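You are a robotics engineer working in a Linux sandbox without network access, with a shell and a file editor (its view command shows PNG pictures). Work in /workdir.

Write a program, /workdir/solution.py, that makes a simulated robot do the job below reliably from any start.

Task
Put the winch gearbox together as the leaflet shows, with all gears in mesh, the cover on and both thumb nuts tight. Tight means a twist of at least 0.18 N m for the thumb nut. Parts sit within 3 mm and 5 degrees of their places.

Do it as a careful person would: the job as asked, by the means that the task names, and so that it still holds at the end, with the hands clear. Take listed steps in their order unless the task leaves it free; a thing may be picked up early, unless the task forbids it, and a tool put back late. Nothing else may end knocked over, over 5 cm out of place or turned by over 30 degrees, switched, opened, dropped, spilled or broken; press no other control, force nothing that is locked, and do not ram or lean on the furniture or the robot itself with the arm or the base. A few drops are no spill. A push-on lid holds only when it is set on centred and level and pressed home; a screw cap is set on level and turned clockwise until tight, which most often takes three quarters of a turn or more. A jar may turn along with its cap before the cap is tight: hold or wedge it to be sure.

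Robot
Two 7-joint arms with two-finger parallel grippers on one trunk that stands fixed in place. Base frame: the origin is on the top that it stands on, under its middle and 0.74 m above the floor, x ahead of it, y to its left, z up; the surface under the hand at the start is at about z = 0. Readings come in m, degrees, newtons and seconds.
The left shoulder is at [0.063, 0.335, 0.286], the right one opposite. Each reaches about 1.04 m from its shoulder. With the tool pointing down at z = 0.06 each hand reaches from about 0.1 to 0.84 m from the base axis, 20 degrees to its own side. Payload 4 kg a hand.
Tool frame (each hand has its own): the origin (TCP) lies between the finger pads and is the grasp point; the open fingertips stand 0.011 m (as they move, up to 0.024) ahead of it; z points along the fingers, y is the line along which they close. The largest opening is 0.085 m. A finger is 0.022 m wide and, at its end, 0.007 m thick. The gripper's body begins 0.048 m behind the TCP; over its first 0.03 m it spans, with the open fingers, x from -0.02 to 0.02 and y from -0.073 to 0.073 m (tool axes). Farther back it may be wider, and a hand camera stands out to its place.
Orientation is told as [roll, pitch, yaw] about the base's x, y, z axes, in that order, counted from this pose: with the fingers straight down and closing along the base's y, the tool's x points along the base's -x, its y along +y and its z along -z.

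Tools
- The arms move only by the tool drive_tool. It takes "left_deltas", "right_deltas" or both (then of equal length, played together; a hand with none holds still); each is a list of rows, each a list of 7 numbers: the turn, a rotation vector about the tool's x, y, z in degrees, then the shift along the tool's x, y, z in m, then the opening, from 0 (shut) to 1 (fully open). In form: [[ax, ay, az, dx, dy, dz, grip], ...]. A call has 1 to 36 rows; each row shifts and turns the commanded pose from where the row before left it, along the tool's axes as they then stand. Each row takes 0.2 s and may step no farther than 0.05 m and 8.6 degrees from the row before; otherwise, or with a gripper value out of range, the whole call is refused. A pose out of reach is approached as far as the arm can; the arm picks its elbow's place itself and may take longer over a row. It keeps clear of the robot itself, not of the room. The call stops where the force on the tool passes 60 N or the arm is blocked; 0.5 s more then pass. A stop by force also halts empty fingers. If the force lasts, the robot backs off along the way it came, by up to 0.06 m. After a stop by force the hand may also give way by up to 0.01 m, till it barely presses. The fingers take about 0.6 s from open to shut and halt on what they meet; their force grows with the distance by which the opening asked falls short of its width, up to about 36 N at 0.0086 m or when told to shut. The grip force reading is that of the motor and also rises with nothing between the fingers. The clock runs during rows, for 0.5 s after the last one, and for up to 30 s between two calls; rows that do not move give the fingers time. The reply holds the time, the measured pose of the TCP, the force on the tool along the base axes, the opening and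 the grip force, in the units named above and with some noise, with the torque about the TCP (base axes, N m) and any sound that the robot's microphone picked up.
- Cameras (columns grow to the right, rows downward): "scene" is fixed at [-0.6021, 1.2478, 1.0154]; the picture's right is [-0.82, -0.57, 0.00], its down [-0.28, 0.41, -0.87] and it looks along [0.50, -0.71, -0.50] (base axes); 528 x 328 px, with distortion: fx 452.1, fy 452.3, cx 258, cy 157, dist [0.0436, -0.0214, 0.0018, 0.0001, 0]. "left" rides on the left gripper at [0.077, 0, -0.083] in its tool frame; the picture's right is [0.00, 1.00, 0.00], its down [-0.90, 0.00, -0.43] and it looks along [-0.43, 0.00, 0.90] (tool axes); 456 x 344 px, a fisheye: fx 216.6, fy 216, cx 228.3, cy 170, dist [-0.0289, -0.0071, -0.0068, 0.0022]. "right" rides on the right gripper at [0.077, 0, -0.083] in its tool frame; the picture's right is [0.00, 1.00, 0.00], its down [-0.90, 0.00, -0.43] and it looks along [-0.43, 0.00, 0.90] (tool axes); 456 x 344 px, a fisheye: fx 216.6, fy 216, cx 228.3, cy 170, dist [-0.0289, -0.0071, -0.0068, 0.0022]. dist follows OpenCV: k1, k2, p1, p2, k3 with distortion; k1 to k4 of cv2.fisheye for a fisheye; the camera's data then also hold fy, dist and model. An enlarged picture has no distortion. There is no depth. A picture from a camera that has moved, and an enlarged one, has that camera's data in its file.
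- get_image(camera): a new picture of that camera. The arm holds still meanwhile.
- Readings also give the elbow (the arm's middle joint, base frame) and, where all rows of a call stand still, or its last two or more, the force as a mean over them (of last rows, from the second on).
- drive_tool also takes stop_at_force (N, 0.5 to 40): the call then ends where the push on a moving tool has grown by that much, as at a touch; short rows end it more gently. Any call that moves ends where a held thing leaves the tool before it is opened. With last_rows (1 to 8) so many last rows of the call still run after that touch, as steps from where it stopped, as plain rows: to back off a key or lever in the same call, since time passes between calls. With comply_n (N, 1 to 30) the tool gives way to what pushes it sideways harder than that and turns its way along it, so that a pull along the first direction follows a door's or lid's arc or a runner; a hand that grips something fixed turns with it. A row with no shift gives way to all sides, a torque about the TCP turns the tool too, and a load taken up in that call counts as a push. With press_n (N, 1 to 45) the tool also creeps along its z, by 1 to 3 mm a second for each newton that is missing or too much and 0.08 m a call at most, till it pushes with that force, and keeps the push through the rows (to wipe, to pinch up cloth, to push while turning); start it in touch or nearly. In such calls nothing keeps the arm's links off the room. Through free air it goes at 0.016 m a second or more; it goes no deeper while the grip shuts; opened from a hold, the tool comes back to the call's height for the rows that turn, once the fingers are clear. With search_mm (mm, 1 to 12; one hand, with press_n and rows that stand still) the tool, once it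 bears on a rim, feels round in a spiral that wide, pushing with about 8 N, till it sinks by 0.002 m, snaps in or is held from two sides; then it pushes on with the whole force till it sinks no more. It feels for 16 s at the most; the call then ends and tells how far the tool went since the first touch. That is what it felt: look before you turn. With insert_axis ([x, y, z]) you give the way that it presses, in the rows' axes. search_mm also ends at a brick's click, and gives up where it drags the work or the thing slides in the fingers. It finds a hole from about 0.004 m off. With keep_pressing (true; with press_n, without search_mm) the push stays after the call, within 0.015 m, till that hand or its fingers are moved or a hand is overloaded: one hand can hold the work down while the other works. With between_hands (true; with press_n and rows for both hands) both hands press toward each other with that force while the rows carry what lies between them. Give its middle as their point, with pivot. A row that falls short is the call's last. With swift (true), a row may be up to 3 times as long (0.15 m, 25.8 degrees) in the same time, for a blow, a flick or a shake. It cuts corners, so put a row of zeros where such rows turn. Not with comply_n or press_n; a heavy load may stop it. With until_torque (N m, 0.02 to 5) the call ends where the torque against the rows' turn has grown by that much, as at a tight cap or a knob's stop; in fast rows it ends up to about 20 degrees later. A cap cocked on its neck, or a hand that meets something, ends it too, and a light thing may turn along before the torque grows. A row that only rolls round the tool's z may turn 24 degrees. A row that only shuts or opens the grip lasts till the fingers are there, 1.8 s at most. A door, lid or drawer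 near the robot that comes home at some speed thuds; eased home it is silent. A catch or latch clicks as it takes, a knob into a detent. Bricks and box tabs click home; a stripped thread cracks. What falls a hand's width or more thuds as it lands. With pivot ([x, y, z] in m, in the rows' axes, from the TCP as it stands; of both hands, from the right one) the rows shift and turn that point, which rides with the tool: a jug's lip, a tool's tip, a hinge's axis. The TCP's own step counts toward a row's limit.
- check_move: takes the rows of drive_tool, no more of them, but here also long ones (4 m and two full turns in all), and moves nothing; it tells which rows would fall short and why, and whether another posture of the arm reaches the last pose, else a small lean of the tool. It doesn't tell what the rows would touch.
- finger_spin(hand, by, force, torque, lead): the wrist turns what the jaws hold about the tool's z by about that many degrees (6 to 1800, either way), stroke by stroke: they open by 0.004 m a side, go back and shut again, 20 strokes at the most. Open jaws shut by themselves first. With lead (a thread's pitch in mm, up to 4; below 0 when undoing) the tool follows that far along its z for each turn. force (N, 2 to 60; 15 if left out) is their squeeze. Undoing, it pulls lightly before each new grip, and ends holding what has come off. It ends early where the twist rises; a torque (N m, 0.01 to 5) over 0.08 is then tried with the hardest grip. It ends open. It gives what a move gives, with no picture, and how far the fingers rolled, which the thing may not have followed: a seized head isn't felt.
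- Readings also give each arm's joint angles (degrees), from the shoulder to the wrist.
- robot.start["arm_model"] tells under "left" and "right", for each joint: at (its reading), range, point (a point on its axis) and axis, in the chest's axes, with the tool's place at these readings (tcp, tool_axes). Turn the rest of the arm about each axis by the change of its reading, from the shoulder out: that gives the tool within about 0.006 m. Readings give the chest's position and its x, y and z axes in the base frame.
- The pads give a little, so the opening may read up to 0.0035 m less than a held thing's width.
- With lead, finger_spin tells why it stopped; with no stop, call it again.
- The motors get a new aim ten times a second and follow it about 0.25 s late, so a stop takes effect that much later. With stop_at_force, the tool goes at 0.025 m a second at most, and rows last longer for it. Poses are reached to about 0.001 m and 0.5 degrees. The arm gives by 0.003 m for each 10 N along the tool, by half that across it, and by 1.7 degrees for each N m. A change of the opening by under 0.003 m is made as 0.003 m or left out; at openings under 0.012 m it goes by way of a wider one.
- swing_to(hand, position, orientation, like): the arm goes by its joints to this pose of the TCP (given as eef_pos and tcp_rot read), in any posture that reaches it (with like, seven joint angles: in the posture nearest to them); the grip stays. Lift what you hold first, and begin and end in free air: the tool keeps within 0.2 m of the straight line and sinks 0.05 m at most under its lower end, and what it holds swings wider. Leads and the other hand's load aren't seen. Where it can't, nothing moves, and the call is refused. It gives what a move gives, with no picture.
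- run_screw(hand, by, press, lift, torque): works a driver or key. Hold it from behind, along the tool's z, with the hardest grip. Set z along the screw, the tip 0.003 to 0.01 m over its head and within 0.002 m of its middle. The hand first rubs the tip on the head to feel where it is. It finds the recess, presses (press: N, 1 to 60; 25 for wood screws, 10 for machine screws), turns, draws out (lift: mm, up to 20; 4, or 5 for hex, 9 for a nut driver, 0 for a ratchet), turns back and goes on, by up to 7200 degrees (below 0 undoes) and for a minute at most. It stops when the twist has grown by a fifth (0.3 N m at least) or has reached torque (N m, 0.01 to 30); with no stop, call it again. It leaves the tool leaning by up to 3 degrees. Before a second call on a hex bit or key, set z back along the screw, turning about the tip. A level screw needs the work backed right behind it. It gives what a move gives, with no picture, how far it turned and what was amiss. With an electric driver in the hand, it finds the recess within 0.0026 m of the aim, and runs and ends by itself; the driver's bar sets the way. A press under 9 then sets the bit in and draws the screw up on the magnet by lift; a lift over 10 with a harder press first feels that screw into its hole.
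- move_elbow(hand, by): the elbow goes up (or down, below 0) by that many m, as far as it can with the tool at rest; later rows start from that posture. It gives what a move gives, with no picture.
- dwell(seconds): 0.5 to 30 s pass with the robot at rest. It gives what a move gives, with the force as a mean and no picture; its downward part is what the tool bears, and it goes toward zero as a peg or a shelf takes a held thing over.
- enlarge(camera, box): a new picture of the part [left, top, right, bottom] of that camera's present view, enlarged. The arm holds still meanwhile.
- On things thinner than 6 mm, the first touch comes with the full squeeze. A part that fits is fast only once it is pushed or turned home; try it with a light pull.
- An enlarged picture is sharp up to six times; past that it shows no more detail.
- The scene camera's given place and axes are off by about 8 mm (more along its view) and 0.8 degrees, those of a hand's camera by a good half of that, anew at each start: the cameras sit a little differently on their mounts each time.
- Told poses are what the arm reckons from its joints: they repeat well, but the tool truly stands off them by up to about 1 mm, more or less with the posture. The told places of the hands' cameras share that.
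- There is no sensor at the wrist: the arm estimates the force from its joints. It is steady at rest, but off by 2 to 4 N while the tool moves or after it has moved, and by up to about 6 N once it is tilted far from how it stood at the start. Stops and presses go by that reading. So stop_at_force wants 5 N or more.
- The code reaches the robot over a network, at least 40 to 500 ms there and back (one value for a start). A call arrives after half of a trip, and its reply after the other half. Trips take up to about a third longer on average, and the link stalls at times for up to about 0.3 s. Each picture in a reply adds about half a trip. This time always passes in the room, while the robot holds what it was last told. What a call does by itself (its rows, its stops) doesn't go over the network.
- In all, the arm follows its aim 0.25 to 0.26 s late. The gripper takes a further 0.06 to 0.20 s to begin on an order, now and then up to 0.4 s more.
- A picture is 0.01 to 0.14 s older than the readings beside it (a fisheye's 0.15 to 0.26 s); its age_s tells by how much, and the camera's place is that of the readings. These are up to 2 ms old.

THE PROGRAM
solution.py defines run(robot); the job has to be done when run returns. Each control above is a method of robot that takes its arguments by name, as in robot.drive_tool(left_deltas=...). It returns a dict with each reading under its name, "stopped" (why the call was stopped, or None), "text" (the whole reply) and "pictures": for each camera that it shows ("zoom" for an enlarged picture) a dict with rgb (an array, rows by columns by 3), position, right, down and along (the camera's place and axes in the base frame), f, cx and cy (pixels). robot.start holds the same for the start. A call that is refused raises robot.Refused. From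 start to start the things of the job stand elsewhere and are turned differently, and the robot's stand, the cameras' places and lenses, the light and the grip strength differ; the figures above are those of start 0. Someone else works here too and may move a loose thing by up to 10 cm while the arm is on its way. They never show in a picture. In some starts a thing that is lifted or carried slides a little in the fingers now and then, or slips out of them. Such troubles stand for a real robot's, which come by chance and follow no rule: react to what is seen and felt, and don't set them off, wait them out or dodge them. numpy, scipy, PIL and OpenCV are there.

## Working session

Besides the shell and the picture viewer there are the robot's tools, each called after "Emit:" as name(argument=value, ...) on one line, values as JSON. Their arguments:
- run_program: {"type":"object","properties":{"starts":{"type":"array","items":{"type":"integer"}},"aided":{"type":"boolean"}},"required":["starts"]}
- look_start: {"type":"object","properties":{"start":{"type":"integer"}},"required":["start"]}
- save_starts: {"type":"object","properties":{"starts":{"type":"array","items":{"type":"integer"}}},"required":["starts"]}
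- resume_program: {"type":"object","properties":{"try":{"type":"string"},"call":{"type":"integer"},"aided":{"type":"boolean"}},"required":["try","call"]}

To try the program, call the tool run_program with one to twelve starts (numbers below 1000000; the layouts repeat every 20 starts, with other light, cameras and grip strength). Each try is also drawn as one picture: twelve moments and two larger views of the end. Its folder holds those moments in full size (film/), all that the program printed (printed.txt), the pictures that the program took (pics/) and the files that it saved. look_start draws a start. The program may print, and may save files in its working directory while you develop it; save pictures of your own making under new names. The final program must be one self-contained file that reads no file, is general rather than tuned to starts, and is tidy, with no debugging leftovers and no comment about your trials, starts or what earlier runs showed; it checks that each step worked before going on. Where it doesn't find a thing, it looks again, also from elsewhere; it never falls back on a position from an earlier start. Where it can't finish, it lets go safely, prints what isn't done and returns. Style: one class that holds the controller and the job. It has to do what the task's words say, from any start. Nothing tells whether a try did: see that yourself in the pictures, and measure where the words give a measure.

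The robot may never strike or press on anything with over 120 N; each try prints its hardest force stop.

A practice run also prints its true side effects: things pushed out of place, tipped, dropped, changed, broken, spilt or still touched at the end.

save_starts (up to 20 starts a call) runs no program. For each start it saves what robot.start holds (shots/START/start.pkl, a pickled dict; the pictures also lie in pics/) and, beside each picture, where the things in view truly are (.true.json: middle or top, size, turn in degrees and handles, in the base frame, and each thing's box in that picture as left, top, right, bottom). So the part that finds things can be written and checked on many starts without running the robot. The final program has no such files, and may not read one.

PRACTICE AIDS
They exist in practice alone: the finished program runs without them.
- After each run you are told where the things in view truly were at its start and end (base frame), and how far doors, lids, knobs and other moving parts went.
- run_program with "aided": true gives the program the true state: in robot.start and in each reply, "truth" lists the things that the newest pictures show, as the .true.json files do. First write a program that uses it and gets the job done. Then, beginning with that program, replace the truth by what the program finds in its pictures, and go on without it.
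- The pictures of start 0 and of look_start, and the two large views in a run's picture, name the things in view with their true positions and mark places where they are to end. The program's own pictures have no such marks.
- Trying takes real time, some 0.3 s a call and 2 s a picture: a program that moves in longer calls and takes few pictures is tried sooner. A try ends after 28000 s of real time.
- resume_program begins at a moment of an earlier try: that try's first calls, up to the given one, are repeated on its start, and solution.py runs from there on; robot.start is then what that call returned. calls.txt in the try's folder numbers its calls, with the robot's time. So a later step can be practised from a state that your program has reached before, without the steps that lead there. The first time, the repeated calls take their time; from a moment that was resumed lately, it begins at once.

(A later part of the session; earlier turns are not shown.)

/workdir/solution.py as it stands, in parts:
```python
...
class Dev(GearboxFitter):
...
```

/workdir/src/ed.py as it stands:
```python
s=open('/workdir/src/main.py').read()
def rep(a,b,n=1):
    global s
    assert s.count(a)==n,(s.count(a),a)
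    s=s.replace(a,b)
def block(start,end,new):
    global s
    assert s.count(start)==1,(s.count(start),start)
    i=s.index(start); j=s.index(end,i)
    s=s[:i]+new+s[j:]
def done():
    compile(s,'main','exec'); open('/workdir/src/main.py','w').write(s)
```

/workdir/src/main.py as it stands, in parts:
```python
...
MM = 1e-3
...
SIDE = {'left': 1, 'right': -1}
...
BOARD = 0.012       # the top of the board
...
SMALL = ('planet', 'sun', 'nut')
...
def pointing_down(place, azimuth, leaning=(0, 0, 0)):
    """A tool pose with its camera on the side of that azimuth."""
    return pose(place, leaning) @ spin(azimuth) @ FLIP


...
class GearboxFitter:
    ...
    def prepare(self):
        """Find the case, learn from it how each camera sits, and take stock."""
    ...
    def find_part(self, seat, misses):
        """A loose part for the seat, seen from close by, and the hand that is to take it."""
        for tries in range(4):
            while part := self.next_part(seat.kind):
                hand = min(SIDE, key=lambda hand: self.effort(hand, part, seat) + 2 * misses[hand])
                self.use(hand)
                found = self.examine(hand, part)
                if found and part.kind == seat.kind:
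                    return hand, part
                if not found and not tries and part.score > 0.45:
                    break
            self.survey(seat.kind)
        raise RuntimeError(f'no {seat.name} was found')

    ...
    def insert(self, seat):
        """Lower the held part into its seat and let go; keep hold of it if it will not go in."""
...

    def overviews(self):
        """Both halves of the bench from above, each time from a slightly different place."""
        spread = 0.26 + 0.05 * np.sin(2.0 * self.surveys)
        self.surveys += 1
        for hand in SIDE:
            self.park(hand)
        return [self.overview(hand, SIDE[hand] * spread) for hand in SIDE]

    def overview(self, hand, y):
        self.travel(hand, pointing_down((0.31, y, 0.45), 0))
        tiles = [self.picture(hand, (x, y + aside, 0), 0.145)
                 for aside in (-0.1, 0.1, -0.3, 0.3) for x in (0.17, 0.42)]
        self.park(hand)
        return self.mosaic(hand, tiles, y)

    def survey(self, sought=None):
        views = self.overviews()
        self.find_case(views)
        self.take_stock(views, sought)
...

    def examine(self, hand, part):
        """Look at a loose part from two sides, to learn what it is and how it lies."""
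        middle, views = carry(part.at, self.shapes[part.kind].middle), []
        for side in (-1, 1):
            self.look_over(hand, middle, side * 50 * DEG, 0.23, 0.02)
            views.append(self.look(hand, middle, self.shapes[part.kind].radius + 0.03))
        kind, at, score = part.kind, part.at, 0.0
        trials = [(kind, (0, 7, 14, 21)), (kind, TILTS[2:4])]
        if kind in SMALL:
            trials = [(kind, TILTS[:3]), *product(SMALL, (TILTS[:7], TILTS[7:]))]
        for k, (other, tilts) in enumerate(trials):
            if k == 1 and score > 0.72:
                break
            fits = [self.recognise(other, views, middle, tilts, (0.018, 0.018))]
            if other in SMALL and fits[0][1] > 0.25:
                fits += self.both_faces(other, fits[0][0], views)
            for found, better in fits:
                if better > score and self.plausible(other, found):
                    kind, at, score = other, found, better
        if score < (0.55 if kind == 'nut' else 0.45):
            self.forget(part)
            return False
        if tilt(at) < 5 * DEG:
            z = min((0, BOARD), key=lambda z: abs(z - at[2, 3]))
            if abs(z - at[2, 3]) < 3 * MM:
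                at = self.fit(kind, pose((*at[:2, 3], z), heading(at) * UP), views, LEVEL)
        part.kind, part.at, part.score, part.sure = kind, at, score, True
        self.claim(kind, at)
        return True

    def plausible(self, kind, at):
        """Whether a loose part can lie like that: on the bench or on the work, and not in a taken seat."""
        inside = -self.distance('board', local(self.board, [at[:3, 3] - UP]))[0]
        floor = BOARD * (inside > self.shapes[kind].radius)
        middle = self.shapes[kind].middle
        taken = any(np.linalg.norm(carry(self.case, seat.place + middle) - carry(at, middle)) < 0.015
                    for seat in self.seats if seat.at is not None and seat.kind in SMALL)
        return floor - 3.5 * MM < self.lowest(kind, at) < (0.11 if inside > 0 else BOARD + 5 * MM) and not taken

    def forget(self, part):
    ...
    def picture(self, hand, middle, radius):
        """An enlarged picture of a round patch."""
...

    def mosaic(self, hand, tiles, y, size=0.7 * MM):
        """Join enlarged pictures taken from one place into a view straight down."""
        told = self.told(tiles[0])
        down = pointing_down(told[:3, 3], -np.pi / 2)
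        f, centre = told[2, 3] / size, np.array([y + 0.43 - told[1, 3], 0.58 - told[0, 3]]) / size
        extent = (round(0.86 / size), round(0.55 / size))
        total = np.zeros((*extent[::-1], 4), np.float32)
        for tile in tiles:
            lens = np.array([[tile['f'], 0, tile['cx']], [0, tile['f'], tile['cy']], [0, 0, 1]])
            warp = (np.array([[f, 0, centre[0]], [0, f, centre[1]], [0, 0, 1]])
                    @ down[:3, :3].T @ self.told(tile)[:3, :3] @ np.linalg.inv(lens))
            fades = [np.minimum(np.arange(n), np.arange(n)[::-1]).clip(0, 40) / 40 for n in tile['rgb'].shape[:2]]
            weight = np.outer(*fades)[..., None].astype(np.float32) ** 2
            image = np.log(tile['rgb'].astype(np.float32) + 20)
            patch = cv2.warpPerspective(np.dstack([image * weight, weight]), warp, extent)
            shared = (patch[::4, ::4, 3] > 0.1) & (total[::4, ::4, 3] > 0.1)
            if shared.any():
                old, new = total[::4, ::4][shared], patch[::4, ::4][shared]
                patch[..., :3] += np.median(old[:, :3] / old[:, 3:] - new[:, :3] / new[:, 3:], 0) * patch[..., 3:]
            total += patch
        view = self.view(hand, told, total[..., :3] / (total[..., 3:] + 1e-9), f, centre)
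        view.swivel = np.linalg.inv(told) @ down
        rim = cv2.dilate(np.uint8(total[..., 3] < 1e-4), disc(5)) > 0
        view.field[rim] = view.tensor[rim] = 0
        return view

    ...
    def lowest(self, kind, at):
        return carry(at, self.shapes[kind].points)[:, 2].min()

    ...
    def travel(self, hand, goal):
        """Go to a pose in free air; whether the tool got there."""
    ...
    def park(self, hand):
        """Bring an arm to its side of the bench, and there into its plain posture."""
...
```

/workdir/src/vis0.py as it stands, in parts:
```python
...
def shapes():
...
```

```bash
cd /workdir; ls runs | tail -40; ls runs/*start138*; grep -n -i -E "nut" runs/*start138*/log.txt | cut -c1-220 | tail -40; cat src/mk.sh; cat src/w6.py
```

```text
020_start58
020_start59
021_start59
021_start61
021_start64
021_start65
021_start66
021_start67
021_start68
021_start69
021_start72
021_start73
021_start74
021_start78
022_start66
023_start66
024_start81
024_start83
024_start85
024_start86
024_start87
024_start90
024_start91
024_start93
024_start95
024_start96
024_start97
024_start98
025_start100
025_start102
025_start104
025_start108
025_start109
025_start110
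025_start112
025_start114
025_start116
025_start118
025_start119
025_start138
calls.txt
film.png
log.txt
printed.txt
solution.py
643: 471 1091.8 6389   best examine nut [0.3212 -0.2610 0.0697 h-1.5 t107.3] s0.36 TRUE d[31.0, -144.9, -15.5] dyaw 78.5 tilt 0
644: 471 1091.8 6390   best examine nut [0.3212 -0.2609 0.0694 h-1.7 t107.2] s0.37 TRUE d[31.0, -144.8, -15.8] dyaw 78.3 tilt 0
645: 471 1091.8 6390   best examine nut [0.3254 -0.2804 0.0648 h30.6 t70.4] s0.33 TRUE d[31.7, -150.6, -15.6] dyaw 110.6 tilt 0
647: 472 1106.5 6422  > examine left nut[0.3837 0.1543 0.0172 h-4.7 t77.1] s0.46
648: 476 1114.7 6447   best examine nut [0.3864 0.1561 -0.0031 h-0.8 t13.4] s0.23 TRUE d[93.2, 280.3, -78.8] dyaw 79.2 tilt 0
661: 476 1114.7 6458   best examine nut [0.4009 0.1548 0.0091 h-0.6 t87.6] s0.48 TRUE d[101.4, 277.9, -73.6] dyaw 79.4 tilt 0
662: 476 1114.7 6458   best examine nut [0.4009 0.1548 0.0092 h-0.6 t87.6] s0.48 TRUE d[101.4, 277.9, -73.5] dyaw 79.4 tilt 0
663: 476 1114.7 6459   best examine nut [0.3825 0.1548 0.0104 h-179.6 t92.6] s0.43 TRUE d[98.0, 277.8, -72.9] dyaw -99.6 tilt 0
664: 476 1114.7 6459   best examine nut [0.3976 0.1457 0.0191 h4.2 t105.9] s0.35 TRUE d[112.8, 267.7, -66.0] dyaw 84.2 tilt 0
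665: 476 1114.7 6460   best examine nut [0.3984 0.1461 0.0203 h14.3 t105.1] s0.37 TRUE d[113.6, 269.1, -64.7] dyaw 94.3 tilt 0
666: 476 1114.7 6460   best examine nut [0.4128 0.1425 0.0124 h160.9 t76.0] s0.38 TRUE d[113.6, 266.2, -68.8] dyaw -119.1 tilt 0
668: 477 1132.1 6497  > examine right nut[0.0330 -0.4219 0.0008 h0.2 t21.4] s0.46
669: 481 1141.2 6523   best examine nut [0.0263 -0.4186 0.0003 h-0.3 t1.1] s0.87 TRUE d[0.5, 0.4, -0.2] dyaw 77.7 tilt 0
670: 481 1141.2 6523   best examine nut [0.0263 -0.4186 0.0003 h-0.3 t1.2] s0.87 TRUE d[0.5, 0.4, -0.2] dyaw 77.7 tilt 0
671: 481 1141.2 6523   best examine nut [0.0289 -0.4194 0.0191 az-0.2 t12.1] s0.40 TRUE d[1.4, 0.1, 3.7] dyaw -138.5 tilt 0
673: 481 1141.2 6523  > pick_up right nut[0.0264 -0.4185 0.0000 h-0.3 t0.0] s0.87
674: 481 1141.2 6524   > choose right <4644> nut[0.0264 -0.4185 0.0000 h-0.3 t0.0] s0.87
677: 485 1148.9 6548   best pick_up nut [0.0279 -0.4180 0.0004 h-0.3 t0.0] s0.77 TRUE d[1.9, 1.0, -0.1] dyaw 77.7 tilt 0
680: 489 1157.8 6577   best in_hand nut [0.0288 -0.4213 0.1231 h-1.4 t1.1] s0.83 TRUE d[1.0, -0.3, 1.6] dyaw 76.6 tilt 1
686: 492 1165.4 6610   best in_hand nut [0.3062 -0.5195 0.0486 h60.1 t1.4] s0.86 TRUE d[2.1, -0.4, 2.0] dyaw 76.1 tilt 1
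690: 495 1175.0 6657  > examine right nut[0.3073 -0.5197 0.0139 h60.0 t1.3] s1.00
691: 499 1182.0 6676   best examine nut [0.3061 -0.5187 0.0120 h0.0 t0.2] s0.87 TRUE d[1.1, 0.3, -0.5] dyaw 16.0 tilt 0
692: 499 1182.0 6676   best examine nut [0.3061 -0.5187 0.0120 h0.0 t0.2] s0.87 TRUE d[1.1, 0.3, -0.5] dyaw 16.0 tilt 0
693: 499 1182.0 6676   best examine nut [0.3053 -0.5171 0.0309 az0.3 t8.8] s0.42 TRUE d[1.0, 1.0, 3.5] dyaw 81.9 tilt 0
695: 499 1182.0 6676  > pick_up right nut[0.3061 -0.5187 0.0120 h0.0 t0.0] s0.87
696: 499 1182.0 6676   > choose right <4644> nut[0.3061 -0.5187 0.0120 h0.0 t0.0] s0.87
698: 502 1186.7 6689   best pick_up nut [0.3057 -0.5184 0.0122 h0.0 t0.0] s0.90 TRUE d[0.7, 0.6, -0.3] dyaw 16.0 tilt 0
701: 506 1195.9 6741   best in_hand nut [0.3063 -0.5169 0.1217 h0.2 t0.5] s0.87 TRUE d[1.3, 1.0, 0.2] dyaw 17.2 tilt 0
704: 506 1195.9 6741  > insert thumb nut 2
707: 507 1195.9 6742   > come_over thumb nut 2 0.3491
708: 509 1199.9 6756    best in_hand nut [0.2972 -0.2783 0.1094 h60.2 t0.5] s0.82 TRUE d[1.1, -0.4, 0.9] dyaw 18.2 tilt 1
712: 513 1202.8 6768   best in_hand nut [0.2937 -0.2767 0.1081 h60.2 t0.1] s0.84 TRUE d[0.7, 0.3, 0.6] dyaw 18.2 tilt 0
717: 518 1210.8 6810  > seated right thumb nut 2
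718: 518 1210.8 6810   > inspect right thumb nut 2
720: 520 1210.8 6814    best inspect nut [0.2927 -0.2767 0.0827 h-0.1 t2.4] s0.79 TRUE d[1.0, 0.4, 1.2] dyaw -40.1 tilt 0
723: 520 1210.8 6814 > tighten thumb nut 2
724: 520 1210.8 6814  > inspect right thumb nut 2
726: 522 1210.8 6819   best inspect nut [0.2925 -0.2768 0.0828 h0.0 t3.9] s0.76 TRUE d[0.9, 0.4, 1.3] dyaw -40.0 tilt 0
747: 567 1352.3 8370  > inspect right thumb nut 2
749: 569 1352.3 8374   best inspect nut [0.2928 -0.2777 0.0764 h-0.1 t4.1] s0.76 TRUE d[1.1, -0.2, 0.8] dyaw -21.1 tilt 0
#!/bin/bash
# usage: mk.sh "OPT.update(...)"
cd /workdir/src
{ echo "import os; os.environ['OPENBLAS_NUM_THREADS']='1'"; cat main.py; echo; echo; sed "s|^#OPT#|${1:-pass}|" harness.py; } > /workdir/solution.py
python3 -c "import ast;ast.parse(open('/workdir/solution.py').read())" && echo built
# re-run every survey of given runs offline, and the examines that follow; report against truth
from tp import *
def surveys(C):
    out=[]; run=[]
    for n,c in enumerate(C):
        if c[0]=='enlarge': run.append(n)
        else:
            if len(run)==8: out.append(run)
            run=[]
    return [(a,b) for a,b in zip(out,out[1:]) if C[a[0]][1]['camera']=='left' and C[b[0]][1]['camera']=='right' and b[0]-a[-1]<8]
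def views_of(e,C,pair):
    V=[]; T=[]
    for part in pair:
        h=C[part[0]][1]['camera']; k=part[0]
        while 'left_eef_pos' not in C[k][2]: k-=1
        R=[unpack(C[n][2]) for n in part]; T+=sum([r.get('truth',[]) for r in R],[])
        V.append(e.mosaic(h,[r['pictures']['zoom'] for r in R],C[k][2][h+'_eef_pos'][1]))
    U=[]
    for t in T:
        if not any(t['name']==u['name'] and np.linalg.norm(np.subtract(t['centre'],u['centre']))<0.004 for u in U): U.append(t)
    return V,U
KIND={v:k for k,v in NAMES.items()}
sought=sys.argv[1]=='1'
for run in sys.argv[2:]:
    e,C,view=session(run); log=open('/workdir/runs/%s/log.txt'%run).read().split('\n')
    for pair in surveys(C):
        n=pair[1][-1]; V,T=views_of(e,C,pair); e.robot.truth=T
        fits=[l for l in log if '> fit_in' in l and int(l.split()[0])<=n]; k=max(len(fits)-1,0)
        e.shapes=draw_shapes(); fill_case(e,min(k,6))
        m=re.search(r'case \[(\S+) (\S+) \S+ h(\S+) .*board \[(\S+) (\S+) \S+ h(\S+)',[l for l in log if '] board [' in l and int(l.split()[0])>=n][0]); g=list(map(float,m.groups()))
        e.case=pose((g[0],g[1],BOARD),UP*g[2]*DEG); e.board=pose((g[3],g[4],0),UP*g[5]*DEG)
        for i,s in enumerate(e.seats): s.at=pose(s.place) if i<k else None
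        t=time.time(); GearboxFitter.take_stock(e,V,e.seats[k].kind if sought else None); dt=time.time()-t
        left=[t for t in T if KIND.get(t['name']) in SMALL and not any(np.linalg.norm(carry(e.case,s.place)[:2]-t['centre'][:2])<0.004 for s in e.seats[:k])]
        out=[]
        for p in e.loose:
            if p.kind not in SMALL: continue
            m=carry(p.at,e.shapes[p.kind].middle); near=[t for t in left if np.linalg.norm((m-t['centre'])[:2])<0.02]
            if near: tr=near[0]; left.remove(tr); out.append('%s%s%s %.2f%s'%('^'*int(p.atop),p.kind,'' if KIND[tr['name']]==p.kind else '!WRONG',p.score,' t%d/%d'%(tilt(p.at)/DEG,tr['tilt']) if tr['tilt'] else ''))
            else: out.append('%sJ%s%.2f'%('^'*int(p.atop),p.kind[0],p.score))
        print(run,n,e.seats[k].name,'%.0fs'%dt,', '.join(out),'MISSED' if left else '',[(t['name'],t['centre'],t['tilt']) for t in left] or '',flush=True)
```

```bash
cd /workdir/src; cp main.py main_v5.py; cat > /tmp/e1.py <<'EOF'
import sys; sys.path.insert(0,'/workdir/src')
from ed import *
rep("""        return floor - 3.5 * MM < self.lowest(kind, at) < (0.11 if inside > 0 else BOARD + 5 * MM) and not taken
""","""        ceiling = 0.11 if inside > 0 else BOARD * (inside > -self.shapes[kind].radius) + 5 * MM
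        return floor - 3.5 * MM < self.lowest(kind, at) < ceiling and not taken
""")
rep("""        if score < (0.55 if kind == 'nut' else 0.45):
""","""        if score + leeway < (0.63 if kind == 'nut' else 0.55 if kind in SMALL else 0.45):
""")
rep("""    def examine(self, hand, part):
""","""    def examine(self, hand, part, leeway):
""")
rep("""                found = self.examine(hand, part)
""","""                found = self.examine(hand, part, 0.025 * tries)
""")
rep("""    def overviews(self):
""","""    def overviews(self, bands=(0.17, 0.42)):
""")
rep("""        return [self.overview(hand, SIDE[hand] * spread) for hand in SIDE]

    def overview(self, hand, y):
        self.travel(hand, pointing_down((0.31, y, 0.45), 0))
        tiles = [self.picture(hand, (x, y + aside, 0), 0.145)
                 for aside in (-0.1, 0.1, -0.3, 0.3) for x in (0.17, 0.42)]
        self.park(hand)
        return self.mosaic(hand, tiles, y)

    def survey(self, sought=None):
        views = self.overviews()
""","""        return [self.overview(hand, SIDE[hand] * spread, bands) for hand in SIDE]

    def overview(self, hand, y, bands=(0.17, 0.42)):
        \"\"\"A view down on the bench, joined from tiles in bands that lie so far ahead.\"\"\"
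        self.travel(hand, pointing_down((0.31, y, 0.45), 0))
        tiles = [self.picture(hand, (x, y + aside, 0), 0.145) for aside in (-0.1, 0.1, -0.3, 0.3) for x in bands]
        self.park(hand)
        return self.mosaic(hand, tiles, y, min(bands) - 0.14)

    def survey(self, sought=None):
        \"\"\"Take stock anew; a part that is sought may have rolled right up to the robot.\"\"\"
        views = self.overviews((0.17, 0.42, 0.08)) if sought else self.overviews()
""")
rep("""    def mosaic(self, hand, tiles, y, size=0.7 * MM):
""","""    def mosaic(self, hand, tiles, y, nearest, size=0.7 * MM):
""")
rep("""round(0.55 / size))""","""round((0.58 - nearest) / size))""")
done()
EOF
python3 /tmp/e1.py; diff main_v5.py main.py; cat harness.py | head -150
```

```text
283c283
<                 found = self.examine(hand, part)
---
>                 found = self.examine(hand, part, 0.025 * tries)
547c547
<     def overviews(self):
---
>     def overviews(self, bands=(0.17, 0.42)):
553c553
<         return [self.overview(hand, SIDE[hand] * spread) for hand in SIDE]
---
>         return [self.overview(hand, SIDE[hand] * spread, bands) for hand in SIDE]
555c555,556
<     def overview(self, hand, y):
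---
>     def overview(self, hand, y, bands=(0.17, 0.42)):
>         """A view down on the bench, joined from tiles in bands that lie so far ahead."""
557,558c558
<         tiles = [self.picture(hand, (x, y + aside, 0), 0.145)
<                  for aside in (-0.1, 0.1, -0.3, 0.3) for x in (0.17, 0.42)]
---
>         tiles = [self.picture(hand, (x, y + aside, 0), 0.145) for aside in (-0.1, 0.1, -0.3, 0.3) for x in bands]
560c560
<         return self.mosaic(hand, tiles, y)
---
>         return self.mosaic(hand, tiles, y, min(bands) - 0.14)
563c563,564
<         views = self.overviews()
---
>         """Take stock anew; a part that is sought may have rolled right up to the robot."""
>         views = self.overviews((0.17, 0.42, 0.08)) if sought else self.overviews()
752c753
<     def examine(self, hand, part):
---
>     def examine(self, hand, part, leeway):
771c772
<         if score < (0.55 if kind == 'nut' else 0.45):
---
>         if score + leeway < (0.63 if kind == 'nut' else 0.55 if kind in SMALL else 0.45):
789c790,791
<         return floor - 3.5 * MM < self.lowest(kind, at) < (0.11 if inside > 0 else BOARD + 5 * MM) and not taken
---
>         ceiling = 0.11 if inside > 0 else BOARD * (inside > -self.shapes[kind].radius) + 5 * MM
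>         return floor - 3.5 * MM < self.lowest(kind, at) < ceiling and not taken
871c873
<     def mosaic(self, hand, tiles, y, size=0.7 * MM):
---
>     def mosaic(self, hand, tiles, y, nearest, size=0.7 * MM):
876c878
<         extent = (round(0.86 / size), round(0.55 / size))
---
>         extent = (round(0.86 / size), round((0.58 - nearest) / size))
# ---- development harness (appended to main.py) ----
import os, sys, time, pickle, traceback, functools
cv2.setNumThreads(1)
OPT = dict(skip_tighten=True, replay=None, upto=0, stop_after=None, limit=7000)
#OPT#
NAMES = {'planet': 'planet gear', 'sun': 'sun gear', 'nut': 'thumb nut', 'ring': 'ring gear', 'cover': 'gear cover', 'case': 'winch gear case', 'board': 'winch board'}
LOG = Record(f=None, depth=0, clock=0.0, calls=0, t0=time.time(), real={})

def say(*a):
    if LOG.f:
        print('%4d %6.1f %4d %s%s' % (LOG.calls, LOG.clock, time.time() - LOG.t0, ' ' * LOG.depth, ' '.join(map(str, a))), file=LOG.f, flush=True)

def pack(reply):
    out = dict(reply)
    if out.get('pictures'):
        out['pictures'] = {k: {**p, 'rgb': cv2.imencode('.png', np.ascontiguousarray(p['rgb']), [cv2.IMWRITE_PNG_COMPRESSION, 1])[1].tobytes()} for k, p in out['pictures'].items()}
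    return out

def unpack(reply):
    out = dict(reply)
    if out.get('pictures'):
        out['pictures'] = {k: {**p, 'rgb': cv2.imdecode(np.frombuffer(p['rgb'], np.uint8), cv2.IMREAD_COLOR)} for k, p in out['pictures'].items()}
    return out

def stream(path):
    with open(path, 'rb') as f:
        while True:
            try:
                yield pickle.load(f)
            except EOFError:
                return

class EndOfTape(BaseException):
    pass

class Tape:
    """Records a live robot; may first replay an earlier record."""
    def __init__(s, live, out, replay=None, upto=0):
        s.live, s.out, s.upto = live, out and open(out, 'wb'), upto
        s.Refused = live.Refused if live else type('Refused', (Exception,), {})
        s.old = stream(replay) if replay else None
        s.start = unpack(next(s.old)[2]) if replay else live.start
        s.truth = list(s.start.get('truth') or [])
        s.hardest = 0
        s.keep('start', {}, s.start)
    def keep(s, name, kw, reply):
        if s.out:
            pickle.dump((name, kw, pack(reply)), s.out); s.out.flush()
    def __getattr__(s, name):
        def call(**kw):
            if s.live and time.time() - LOG.t0 > OPT['limit']:
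                raise EndOfTape()
            LOG.real[name] = LOG.real.get(name, 0) - time.time()
            if s.old and (LOG.calls < s.upto or not s.live):
                try:
                    was, _, reply = next(s.old)
                except StopIteration:
                    raise EndOfTape()
                if was != name:
                    say('TAPE MISMATCH', was, name); raise EndOfTape()
                reply = unpack(reply)
            else:
                try:
                    reply = getattr(s.live, name)(**kw)
                except s.Refused as e:
                    reply = {'refused': str(e)}
            LOG.calls += 1; LOG.real[name] += time.time()
            s.keep(name, kw, reply)
            if 'refused' in reply:
                say('REFUSED', name, reply['refused']); raise s.Refused(reply['refused'])
            LOG.clock = reply.get('clock', LOG.clock)
            if reply.get('truth'):
                s.truth = reply['truth']
            if name == 'check_move':
                if any('fall short' in k for k in reply):
                    say('- check_move:', ' '.join(reply['text'].split())[:230])
            elif name != 'enlarge':
                h = kw.get('hand') or ('left' if 'left_deltas' in kw else 'right')
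                extra = [l for l in reply['text'].split('\n') if l.strip() and not l.startswith(('stops so far', 'left_', 'right_', 'clock', 'chest', 'left joints', 'right joints'))]
                guards = {k: v for k, v in kw.items() if not k.endswith('deltas') and k != 'hand'}
                rows = kw.get(h + '_deltas', [])
                if extra or guards or (len(rows) == 1 and kw[h + '_deltas'][0][6] < 0.1) or OPT.get('verbose'):
                    say('-', name[:6], h[0], len(rows), guards or '', np.round(reply[h + '_eef_pos'], 4).tolist(), 'F', reply[h + '_wrist_force'], 'gap', reply[h + '_finger_gap'], reply[h + '_gripper_force'], ' | '.join(extra)[:300], np.round(reply[h + '_joint angles']).astype(int) if name == 'swing_to' else '')
            return reply
        return call

def brief(v):
    if isinstance(v, np.ndarray) and v.shape == (4, 4):
        down = v[2, 2] < -0.5
        w = v @ FLIP if down else v
        return '[%.4f %.4f %.4f %s%.1f t%.1f]' % (*v[:3, 3], 'az' if down else 'h', heading(w) / DEG, tilt(w) / DEG)
    if isinstance(v, Record):
        if hasattr(v, 'name'): return v.name
        if hasattr(v, 'kind'): return '%s%s s%.2f' % (v.kind, brief(v.at), getattr(v, 'score', 0))
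        if hasattr(v, 'tool'): return 'opt c%.1f %s' % (v.cost, brief(v.tool))
        return '.'
    if isinstance(v, (list, tuple)): return '(%s)' % ' '.join(map(brief, v)) if len(v) < 4 else '<%d>' % len(v)
    if isinstance(v, (float, np.floating)): return '%.4f' % v
    if isinstance(v, np.ndarray): return str(np.round(v, 4).tolist())
    return str(v)

class Dev(GearboxFitter):
    def versus(self, kind, at):
        T = [t for t in self.robot.truth if t['name'] == NAMES[kind]]
        if not T: return ''
        c = carry(at, self.shapes[kind].middle)
        t = min(T, key=lambda t: np.linalg.norm(np.array(t['centre']) - c))
        period = 360 / max(self.shapes[kind].teeth, 1) if kind != 'case' else 180
        return 'TRUE d%s dyaw %.1f tilt %s' % (np.round((c - t['centre']) * 1e3, 1).tolist(), wrap(heading(at) / DEG - t['yaw'], period), t['tilt'])
    def best(self, kind, guesses, views, span, slack, pivot=None):
        at, score = super().best(kind, guesses, views, span, slack, pivot)
        caller = sys._getframe(1)
        while caller.f_back and (caller.f_code.co_name in ('recognise', 'inner', 'both_faces') or caller.f_code.co_name.startswith('<')): caller = caller.f_back
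        who = caller.f_code.co_name
        if who not in ('small_parts', 'take_stock', 'find_case'):
            say('best', who, kind, brief(at), 's%.2f' % score, self.versus(kind, at))
        if OPT.get('hook'): OPT['hook'](self, who, kind, at, score, views)
        return at, score
    def take_stock(self, views, sought=None):
        super().take_stock(views, sought)
        say('case', brief(self.case), 'board', brief(self.board))
        for part in self.loose: say('loose', brief(part), self.versus(part.kind, part.at))
    def calibrate(self, hand):
        ok = super().calibrate(hand)
        say('mount', hand, np.round(self.mount[hand][:3, 3] * 1e3, 1), np.round(cv2.Rodrigues(self.mount[hand][:3, :3])[0].ravel() / DEG, 2), 'case', brief(self.case), self.versus('case', self.case))
        return ok
    def in_hand(self):
        ok = super().in_hand()
        if self.hold: say('hold', np.round(self.hold.at[:3, 3] * 1e3, 1), 'lean', np.round(lean(FLIP @ self.hold.at)[:2] / DEG, 1), 'h %.1f' % (heading(FLIP @ self.hold.at) / DEG))
        return ok
    def travel(self, hand, goal):
        ok = super().travel(hand, goal)
        if not ok: say('TRAVEL FAILED', hand, brief(goal), 'at', brief(self.tool(hand)), np.round(self.now[hand + '_joint angles']).tolist())
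        return ok
    def tighten(self, seat):
        if not OPT['skip_tighten']: super().tighten(seat)
    def nut_yaw(self, hand, label):
        tool = self.tool(hand); self.picture(hand, carry(tool, 0.02 * UP), 0.03)
        near = [t for t in self.robot.truth if t['name'] == 'thumb nut' and np.linalg.norm(t['centre'] - tool[:3, 3]) < 0.05]
        say('EXP', label, [(t['centre'][2], t['yaw']) for t in near], 'T', self.now[hand + '_torque'], 'yaw', self.now[hand + '_tcp_rot'][2], 'gap', self.now[hand + '_finger_gap'], self.now[hand + '_gripper_force'])
    def twist_home(self, hand):
        ok = super().twist_home(hand); self.nut_yaw(hand, 'home %s' % ok); return ok
    def press_round(self, hand, start):
        ok = super().press_round(hand, start); self.fingers(hand, 0.036); self.nut_yaw(hand, 'pressed %s' % ok); return ok
    def topple(self, seat):
        """test only: tip a part over, so that the recovery gets exercised"""
        rng = np.random.default_rng(int(abs(self.case[0, 3] * 1e7)) + self.seats.index(seat))
        hand, part = self.find_part(seat, dict.fromkeys(SIDE, 0))
        if tilt(part.at) > 60 * DEG: return
        plain = self.grasps
```

```bash
cd /workdir/src; sed -n 150,220p harness.py; nproc; uptime
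```

```text
        plain = self.grasps
        self.grasps = lambda part: [o for o in plain(part) if 25 * DEG < tilt(FLIP @ np.linalg.inv(o.tool) @ part.at) < 55 * DEG]
        ok = self.pick_up(hand, part); del self.grasps
        if not ok: return
        over_case = rng.random() < 0.25
        options = []
        for _ in range(400):
            spot = carry(self.case, [*rng.uniform(-0.05, 0.05, 2), 0]) if over_case else carry(self.board, [rng.uniform(-0.1, 0.1), rng.uniform(-0.3, 0.3), 0])
            if not over_case and np.linalg.norm((spot - self.case[:3, 3])[:2]) < 0.12: continue
            tool = spin(rng.uniform(0, 6.28)) @ np.linalg.inv(self.hold.at)
            way = lean(tool @ FLIP); far = rng.uniform(35, 58) * DEG
            tool = pose(turn=-unit(way) * (np.linalg.norm(way) + far)) @ tool
            tool[:3, 3] = [*spot[:2], 0]
            tool[2, 3] = max(0.125 if over_case else 0.1, 0.095 - carry(tool, self.hull(0.06))[:, 2].min())
            options.append(Record(cost=(58 * DEG - far) / (4 * DEG) + 3 * rng.random(), gap=0.06, tool=tool))
        plan = self.choose(hand, options)
        if not plan or not self.travel(hand, plan.tool):
            if self.holding(): self.set_down()
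            else: self.survey()
            return
        say('TOPPLE', seat.kind, 'over case' if over_case else '', brief(self.tool(hand) @ self.hold.at))
        self.let_go(hand, 0.06); self.survey()
    def fit_in(self, seat):
        if seat.name in OPT.get('topple', ()): self.topple(seat)
        super().fit_in(seat)
        if OPT['stop_after'] == seat.name: raise RuntimeError('dev stop')

def traced(name):
    plain = getattr(Dev, name)
    def inner(self, *a, **k):
        say('>', name, *map(brief, a)); LOG.depth += 1
        try:
            out = plain(self, *a, **k)
        finally:
            LOG.depth -= 1
        if out is not None: say('<', name, brief(out))
        return out
    setattr(Dev, name, inner)

for _n in 'prepare fit_in pick_up insert come_over seated inspect set_down tighten twist_home clear_hands survey find_case find_board calibrate examine choose let_go'.split():
    if hasattr(Dev, _n): traced(_n)

def run(robot):
    tag = os.path.basename(os.getcwd())
    LOG.f = open('log.txt', 'w')
    say('cwd', os.getcwd())
    try:
        Dev(Tape(robot, 'tape.pkl', OPT['replay'], OPT['upto'])).work()
    except EndOfTape:
        say('TIME LIMIT'); print('dev time limit')
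    except Exception:
        say(traceback.format_exc()); print(traceback.format_exc()[-600:])
    import resource
    say('END real %.0f s cpu %.0f s mem %d MB' % (time.time() - LOG.t0, time.process_time(), resource.getrusage(resource.RUSAGE_SELF).ru_maxrss / 1024), {k: int(v) for k, v in LOG.real.items()})
2
 07:24:38 up 10 min,  0 users,  load average: 0.00, 0.01, 0.00
```

```bash
cd /workdir/src; cp main.py /tmp/main_keep.py; ./mk.sh "OPT.update(limit=2000)"; cat >> ../solution.py <<'EOF'


def _work(self):
    self.prepare()
    plain = self.take_stock
    def stock(views, sought=None):
        for v in views:
            cv2.imwrite('mosaic_%s.png' % v.hand, np.clip(np.exp(v.image) - 20, 0, 255).astype(np.uint8)[..., ::-1])
        plain(views, sought)
    self.take_stock = stock
    self.survey('nut')
Dev.work = _work
EOF
```

```text
built
```

Emit:
run_program(starts=[138,116], aided=true)

```text
start 138: the program ran to its end; ended at 98 s after 71 calls; force stops 0; side effects: none; picture: runs/026_start138/film.png
truly, at the start (base frame, m): ring gear middle [0.307, 0.0, 0.02], turned -76.0 degrees; sun gear middle [0.138, -0.269, 0.026], turned -29.0 degrees; planet gear middle [0.334, 0.182, 0.021], turned 163.0 degrees; planet gear middle [0.223, 0.182, 0.021], turned 144.0 degrees; planet gear middle [0.104, 0.061, 0.019], turned 113.0 degrees; gear cover middle [0.275, -0.432, 0.029], turned -97.0 degrees; thumb nut middle [0.094, -0.162, 0.008], turned 136.0 degrees; thumb nut middle [0.09, -0.434, 0.008], turned -77.0 degrees; winch leaflet middle [0.528, -0.234, 0.133], turned -93.0 degrees; winch gear case middle [0.292, -0.2, 0.051], turned -90.0 degrees; disc sander plug middle [0.75, -0.058, 0.2], turned 180.0 degrees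; cordless polisher middle [0.85, -0.301, 0.294], turned -180.0 degrees; cordless polisher trigger middle [0.85, -0.332, 0.308], slid to -0.0 (shut 0.0, open 0.006); winch board middle [0.262, -0.2, 0.006], turned -90.0 degrees; ignition coil box middle [0.252, 0.275, 0.028], turned -84.0 degrees; cordless polisher anvil middle [0.85, -0.401, 0.353], turned to -0.0 degrees (shut 0.0, open 360.0)
truly, at the end (base frame, m): ring gear middle [0.307, 0.0, 0.02], turned -76.0 degrees; sun gear middle [0.138, -0.269, 0.026], turned -29.0 degrees; planet gear middle [0.334, 0.182, 0.021], turned 163.0 degrees; planet gear middle [0.223, 0.182, 0.021], turned 144.0 degrees; planet gear middle [0.104, 0.061, 0.019], turned 113.0 degrees; gear cover middle [0.275, -0.432, 0.029], turned -97.0 degrees; thumb nut middle [0.094, -0.162, 0.008], turned 136.0 degrees; thumb nut middle [0.09, -0.434, 0.008], turned -77.0 degrees; red tape gun middle [0.265, -0.675, 0.029], turned 0.0 degrees; ignition coil box middle [0.252, 0.275, 0.028], turned -84.0 degrees; winch leaflet middle [0.528, -0.234, 0.133], turned -93.0 degrees; brake cylinder middle [0.152, 0.27, 0.023], turned -102.0 degrees
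truly, parts that move: cordless polisher trigger slides from 0 (shut) to 6 (open) mm: -0 at the start, -0 to -0 on the way, -0 at the end; cordless polisher anvil turns from 0 (shut) to 360 (open) degrees: -0 at the start, -0 to -0 on the way, -0 at the end

start 116: the program ran to its end; ended at 115 s after 76 calls; force stops 0; side effects: none; picture: runs/026_start116/film.png
truly, at the start (base frame, m): ring gear middle [0.288, 0.058, 0.02], turned -10.0 degrees; sun gear middle [0.092, -0.224, 0.014], turned -110.0 degrees; planet gear middle [0.371, 0.173, 0.026], turned 71.0 degrees; planet gear middle [0.264, 0.198, 0.026], turned -168.0 degrees; planet gear middle [0.129, -0.1, 0.026], turned 30.0 degrees; gear cover middle [0.287, -0.417, 0.029], turned -77.0 degrees; thumb nut middle [0.159, -0.262, 0.02], turned 162.0 degrees; thumb nut middle [0.161, -0.335, 0.02], turned 121.0 degrees; winch leaflet middle [0.529, -0.149, 0.133], turned -91.0 degrees; disc sander plug middle [0.75, -0.008, 0.2], turned 180.0 degrees; winch gear case middle [0.292, -0.15, 0.051], turned -90.0 degrees; winch board middle [0.262, -0.15, 0.006], turned -90.0 degrees; red tape gun middle [0.265, -0.625, 0.029], turned 0.0 degrees; disc sander cord middle [0.797, 0.024, 0.148]; cordless polisher anvil middle [0.85, -0.351, 0.353], turned to -0.0 degrees (shut 0.0, open 360.0); cordless polisher trigger middle [0.85, -0.282, 0.308], slid to -0.0 (shut 0.0, open 0.006)
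truly, at the end (base frame, m): ring gear middle [0.288, 0.058, 0.02], turned -10.0 degrees; sun gear middle [0.092, -0.224, 0.014], turned -110.0 degrees; planet gear middle [0.371, 0.173, 0.026], turned 71.0 degrees; planet gear middle [0.264, 0.198, 0.026], turned -168.0 degrees; planet gear middle [0.129, -0.1, 0.026], turned 30.0 degrees; gear cover middle [0.287, -0.417, 0.029], turned -77.0 degrees; thumb nut middle [0.159, -0.262, 0.02], turned 162.0 degrees; thumb nut middle [0.161, -0.335, 0.02], turned 121.0 degrees; red tape gun middle [0.265, -0.625, 0.029], turned 0.0 degrees; ignition coil box middle [0.252, 0.325, 0.028], turned -84.0 degrees; brake cylinder middle [0.152, 0.32, 0.023], turned -102.0 degrees
truly, parts that move: cordless polisher anvil turns from 0 (shut) to 360 (open) degrees: -0 at the start, -0 to -0 on the way, -0 at the end; cordless polisher trigger slides from 0 (shut) to 6 (open) mm: -0 at the start, -0 to -0 on the way, -0 at the end
```

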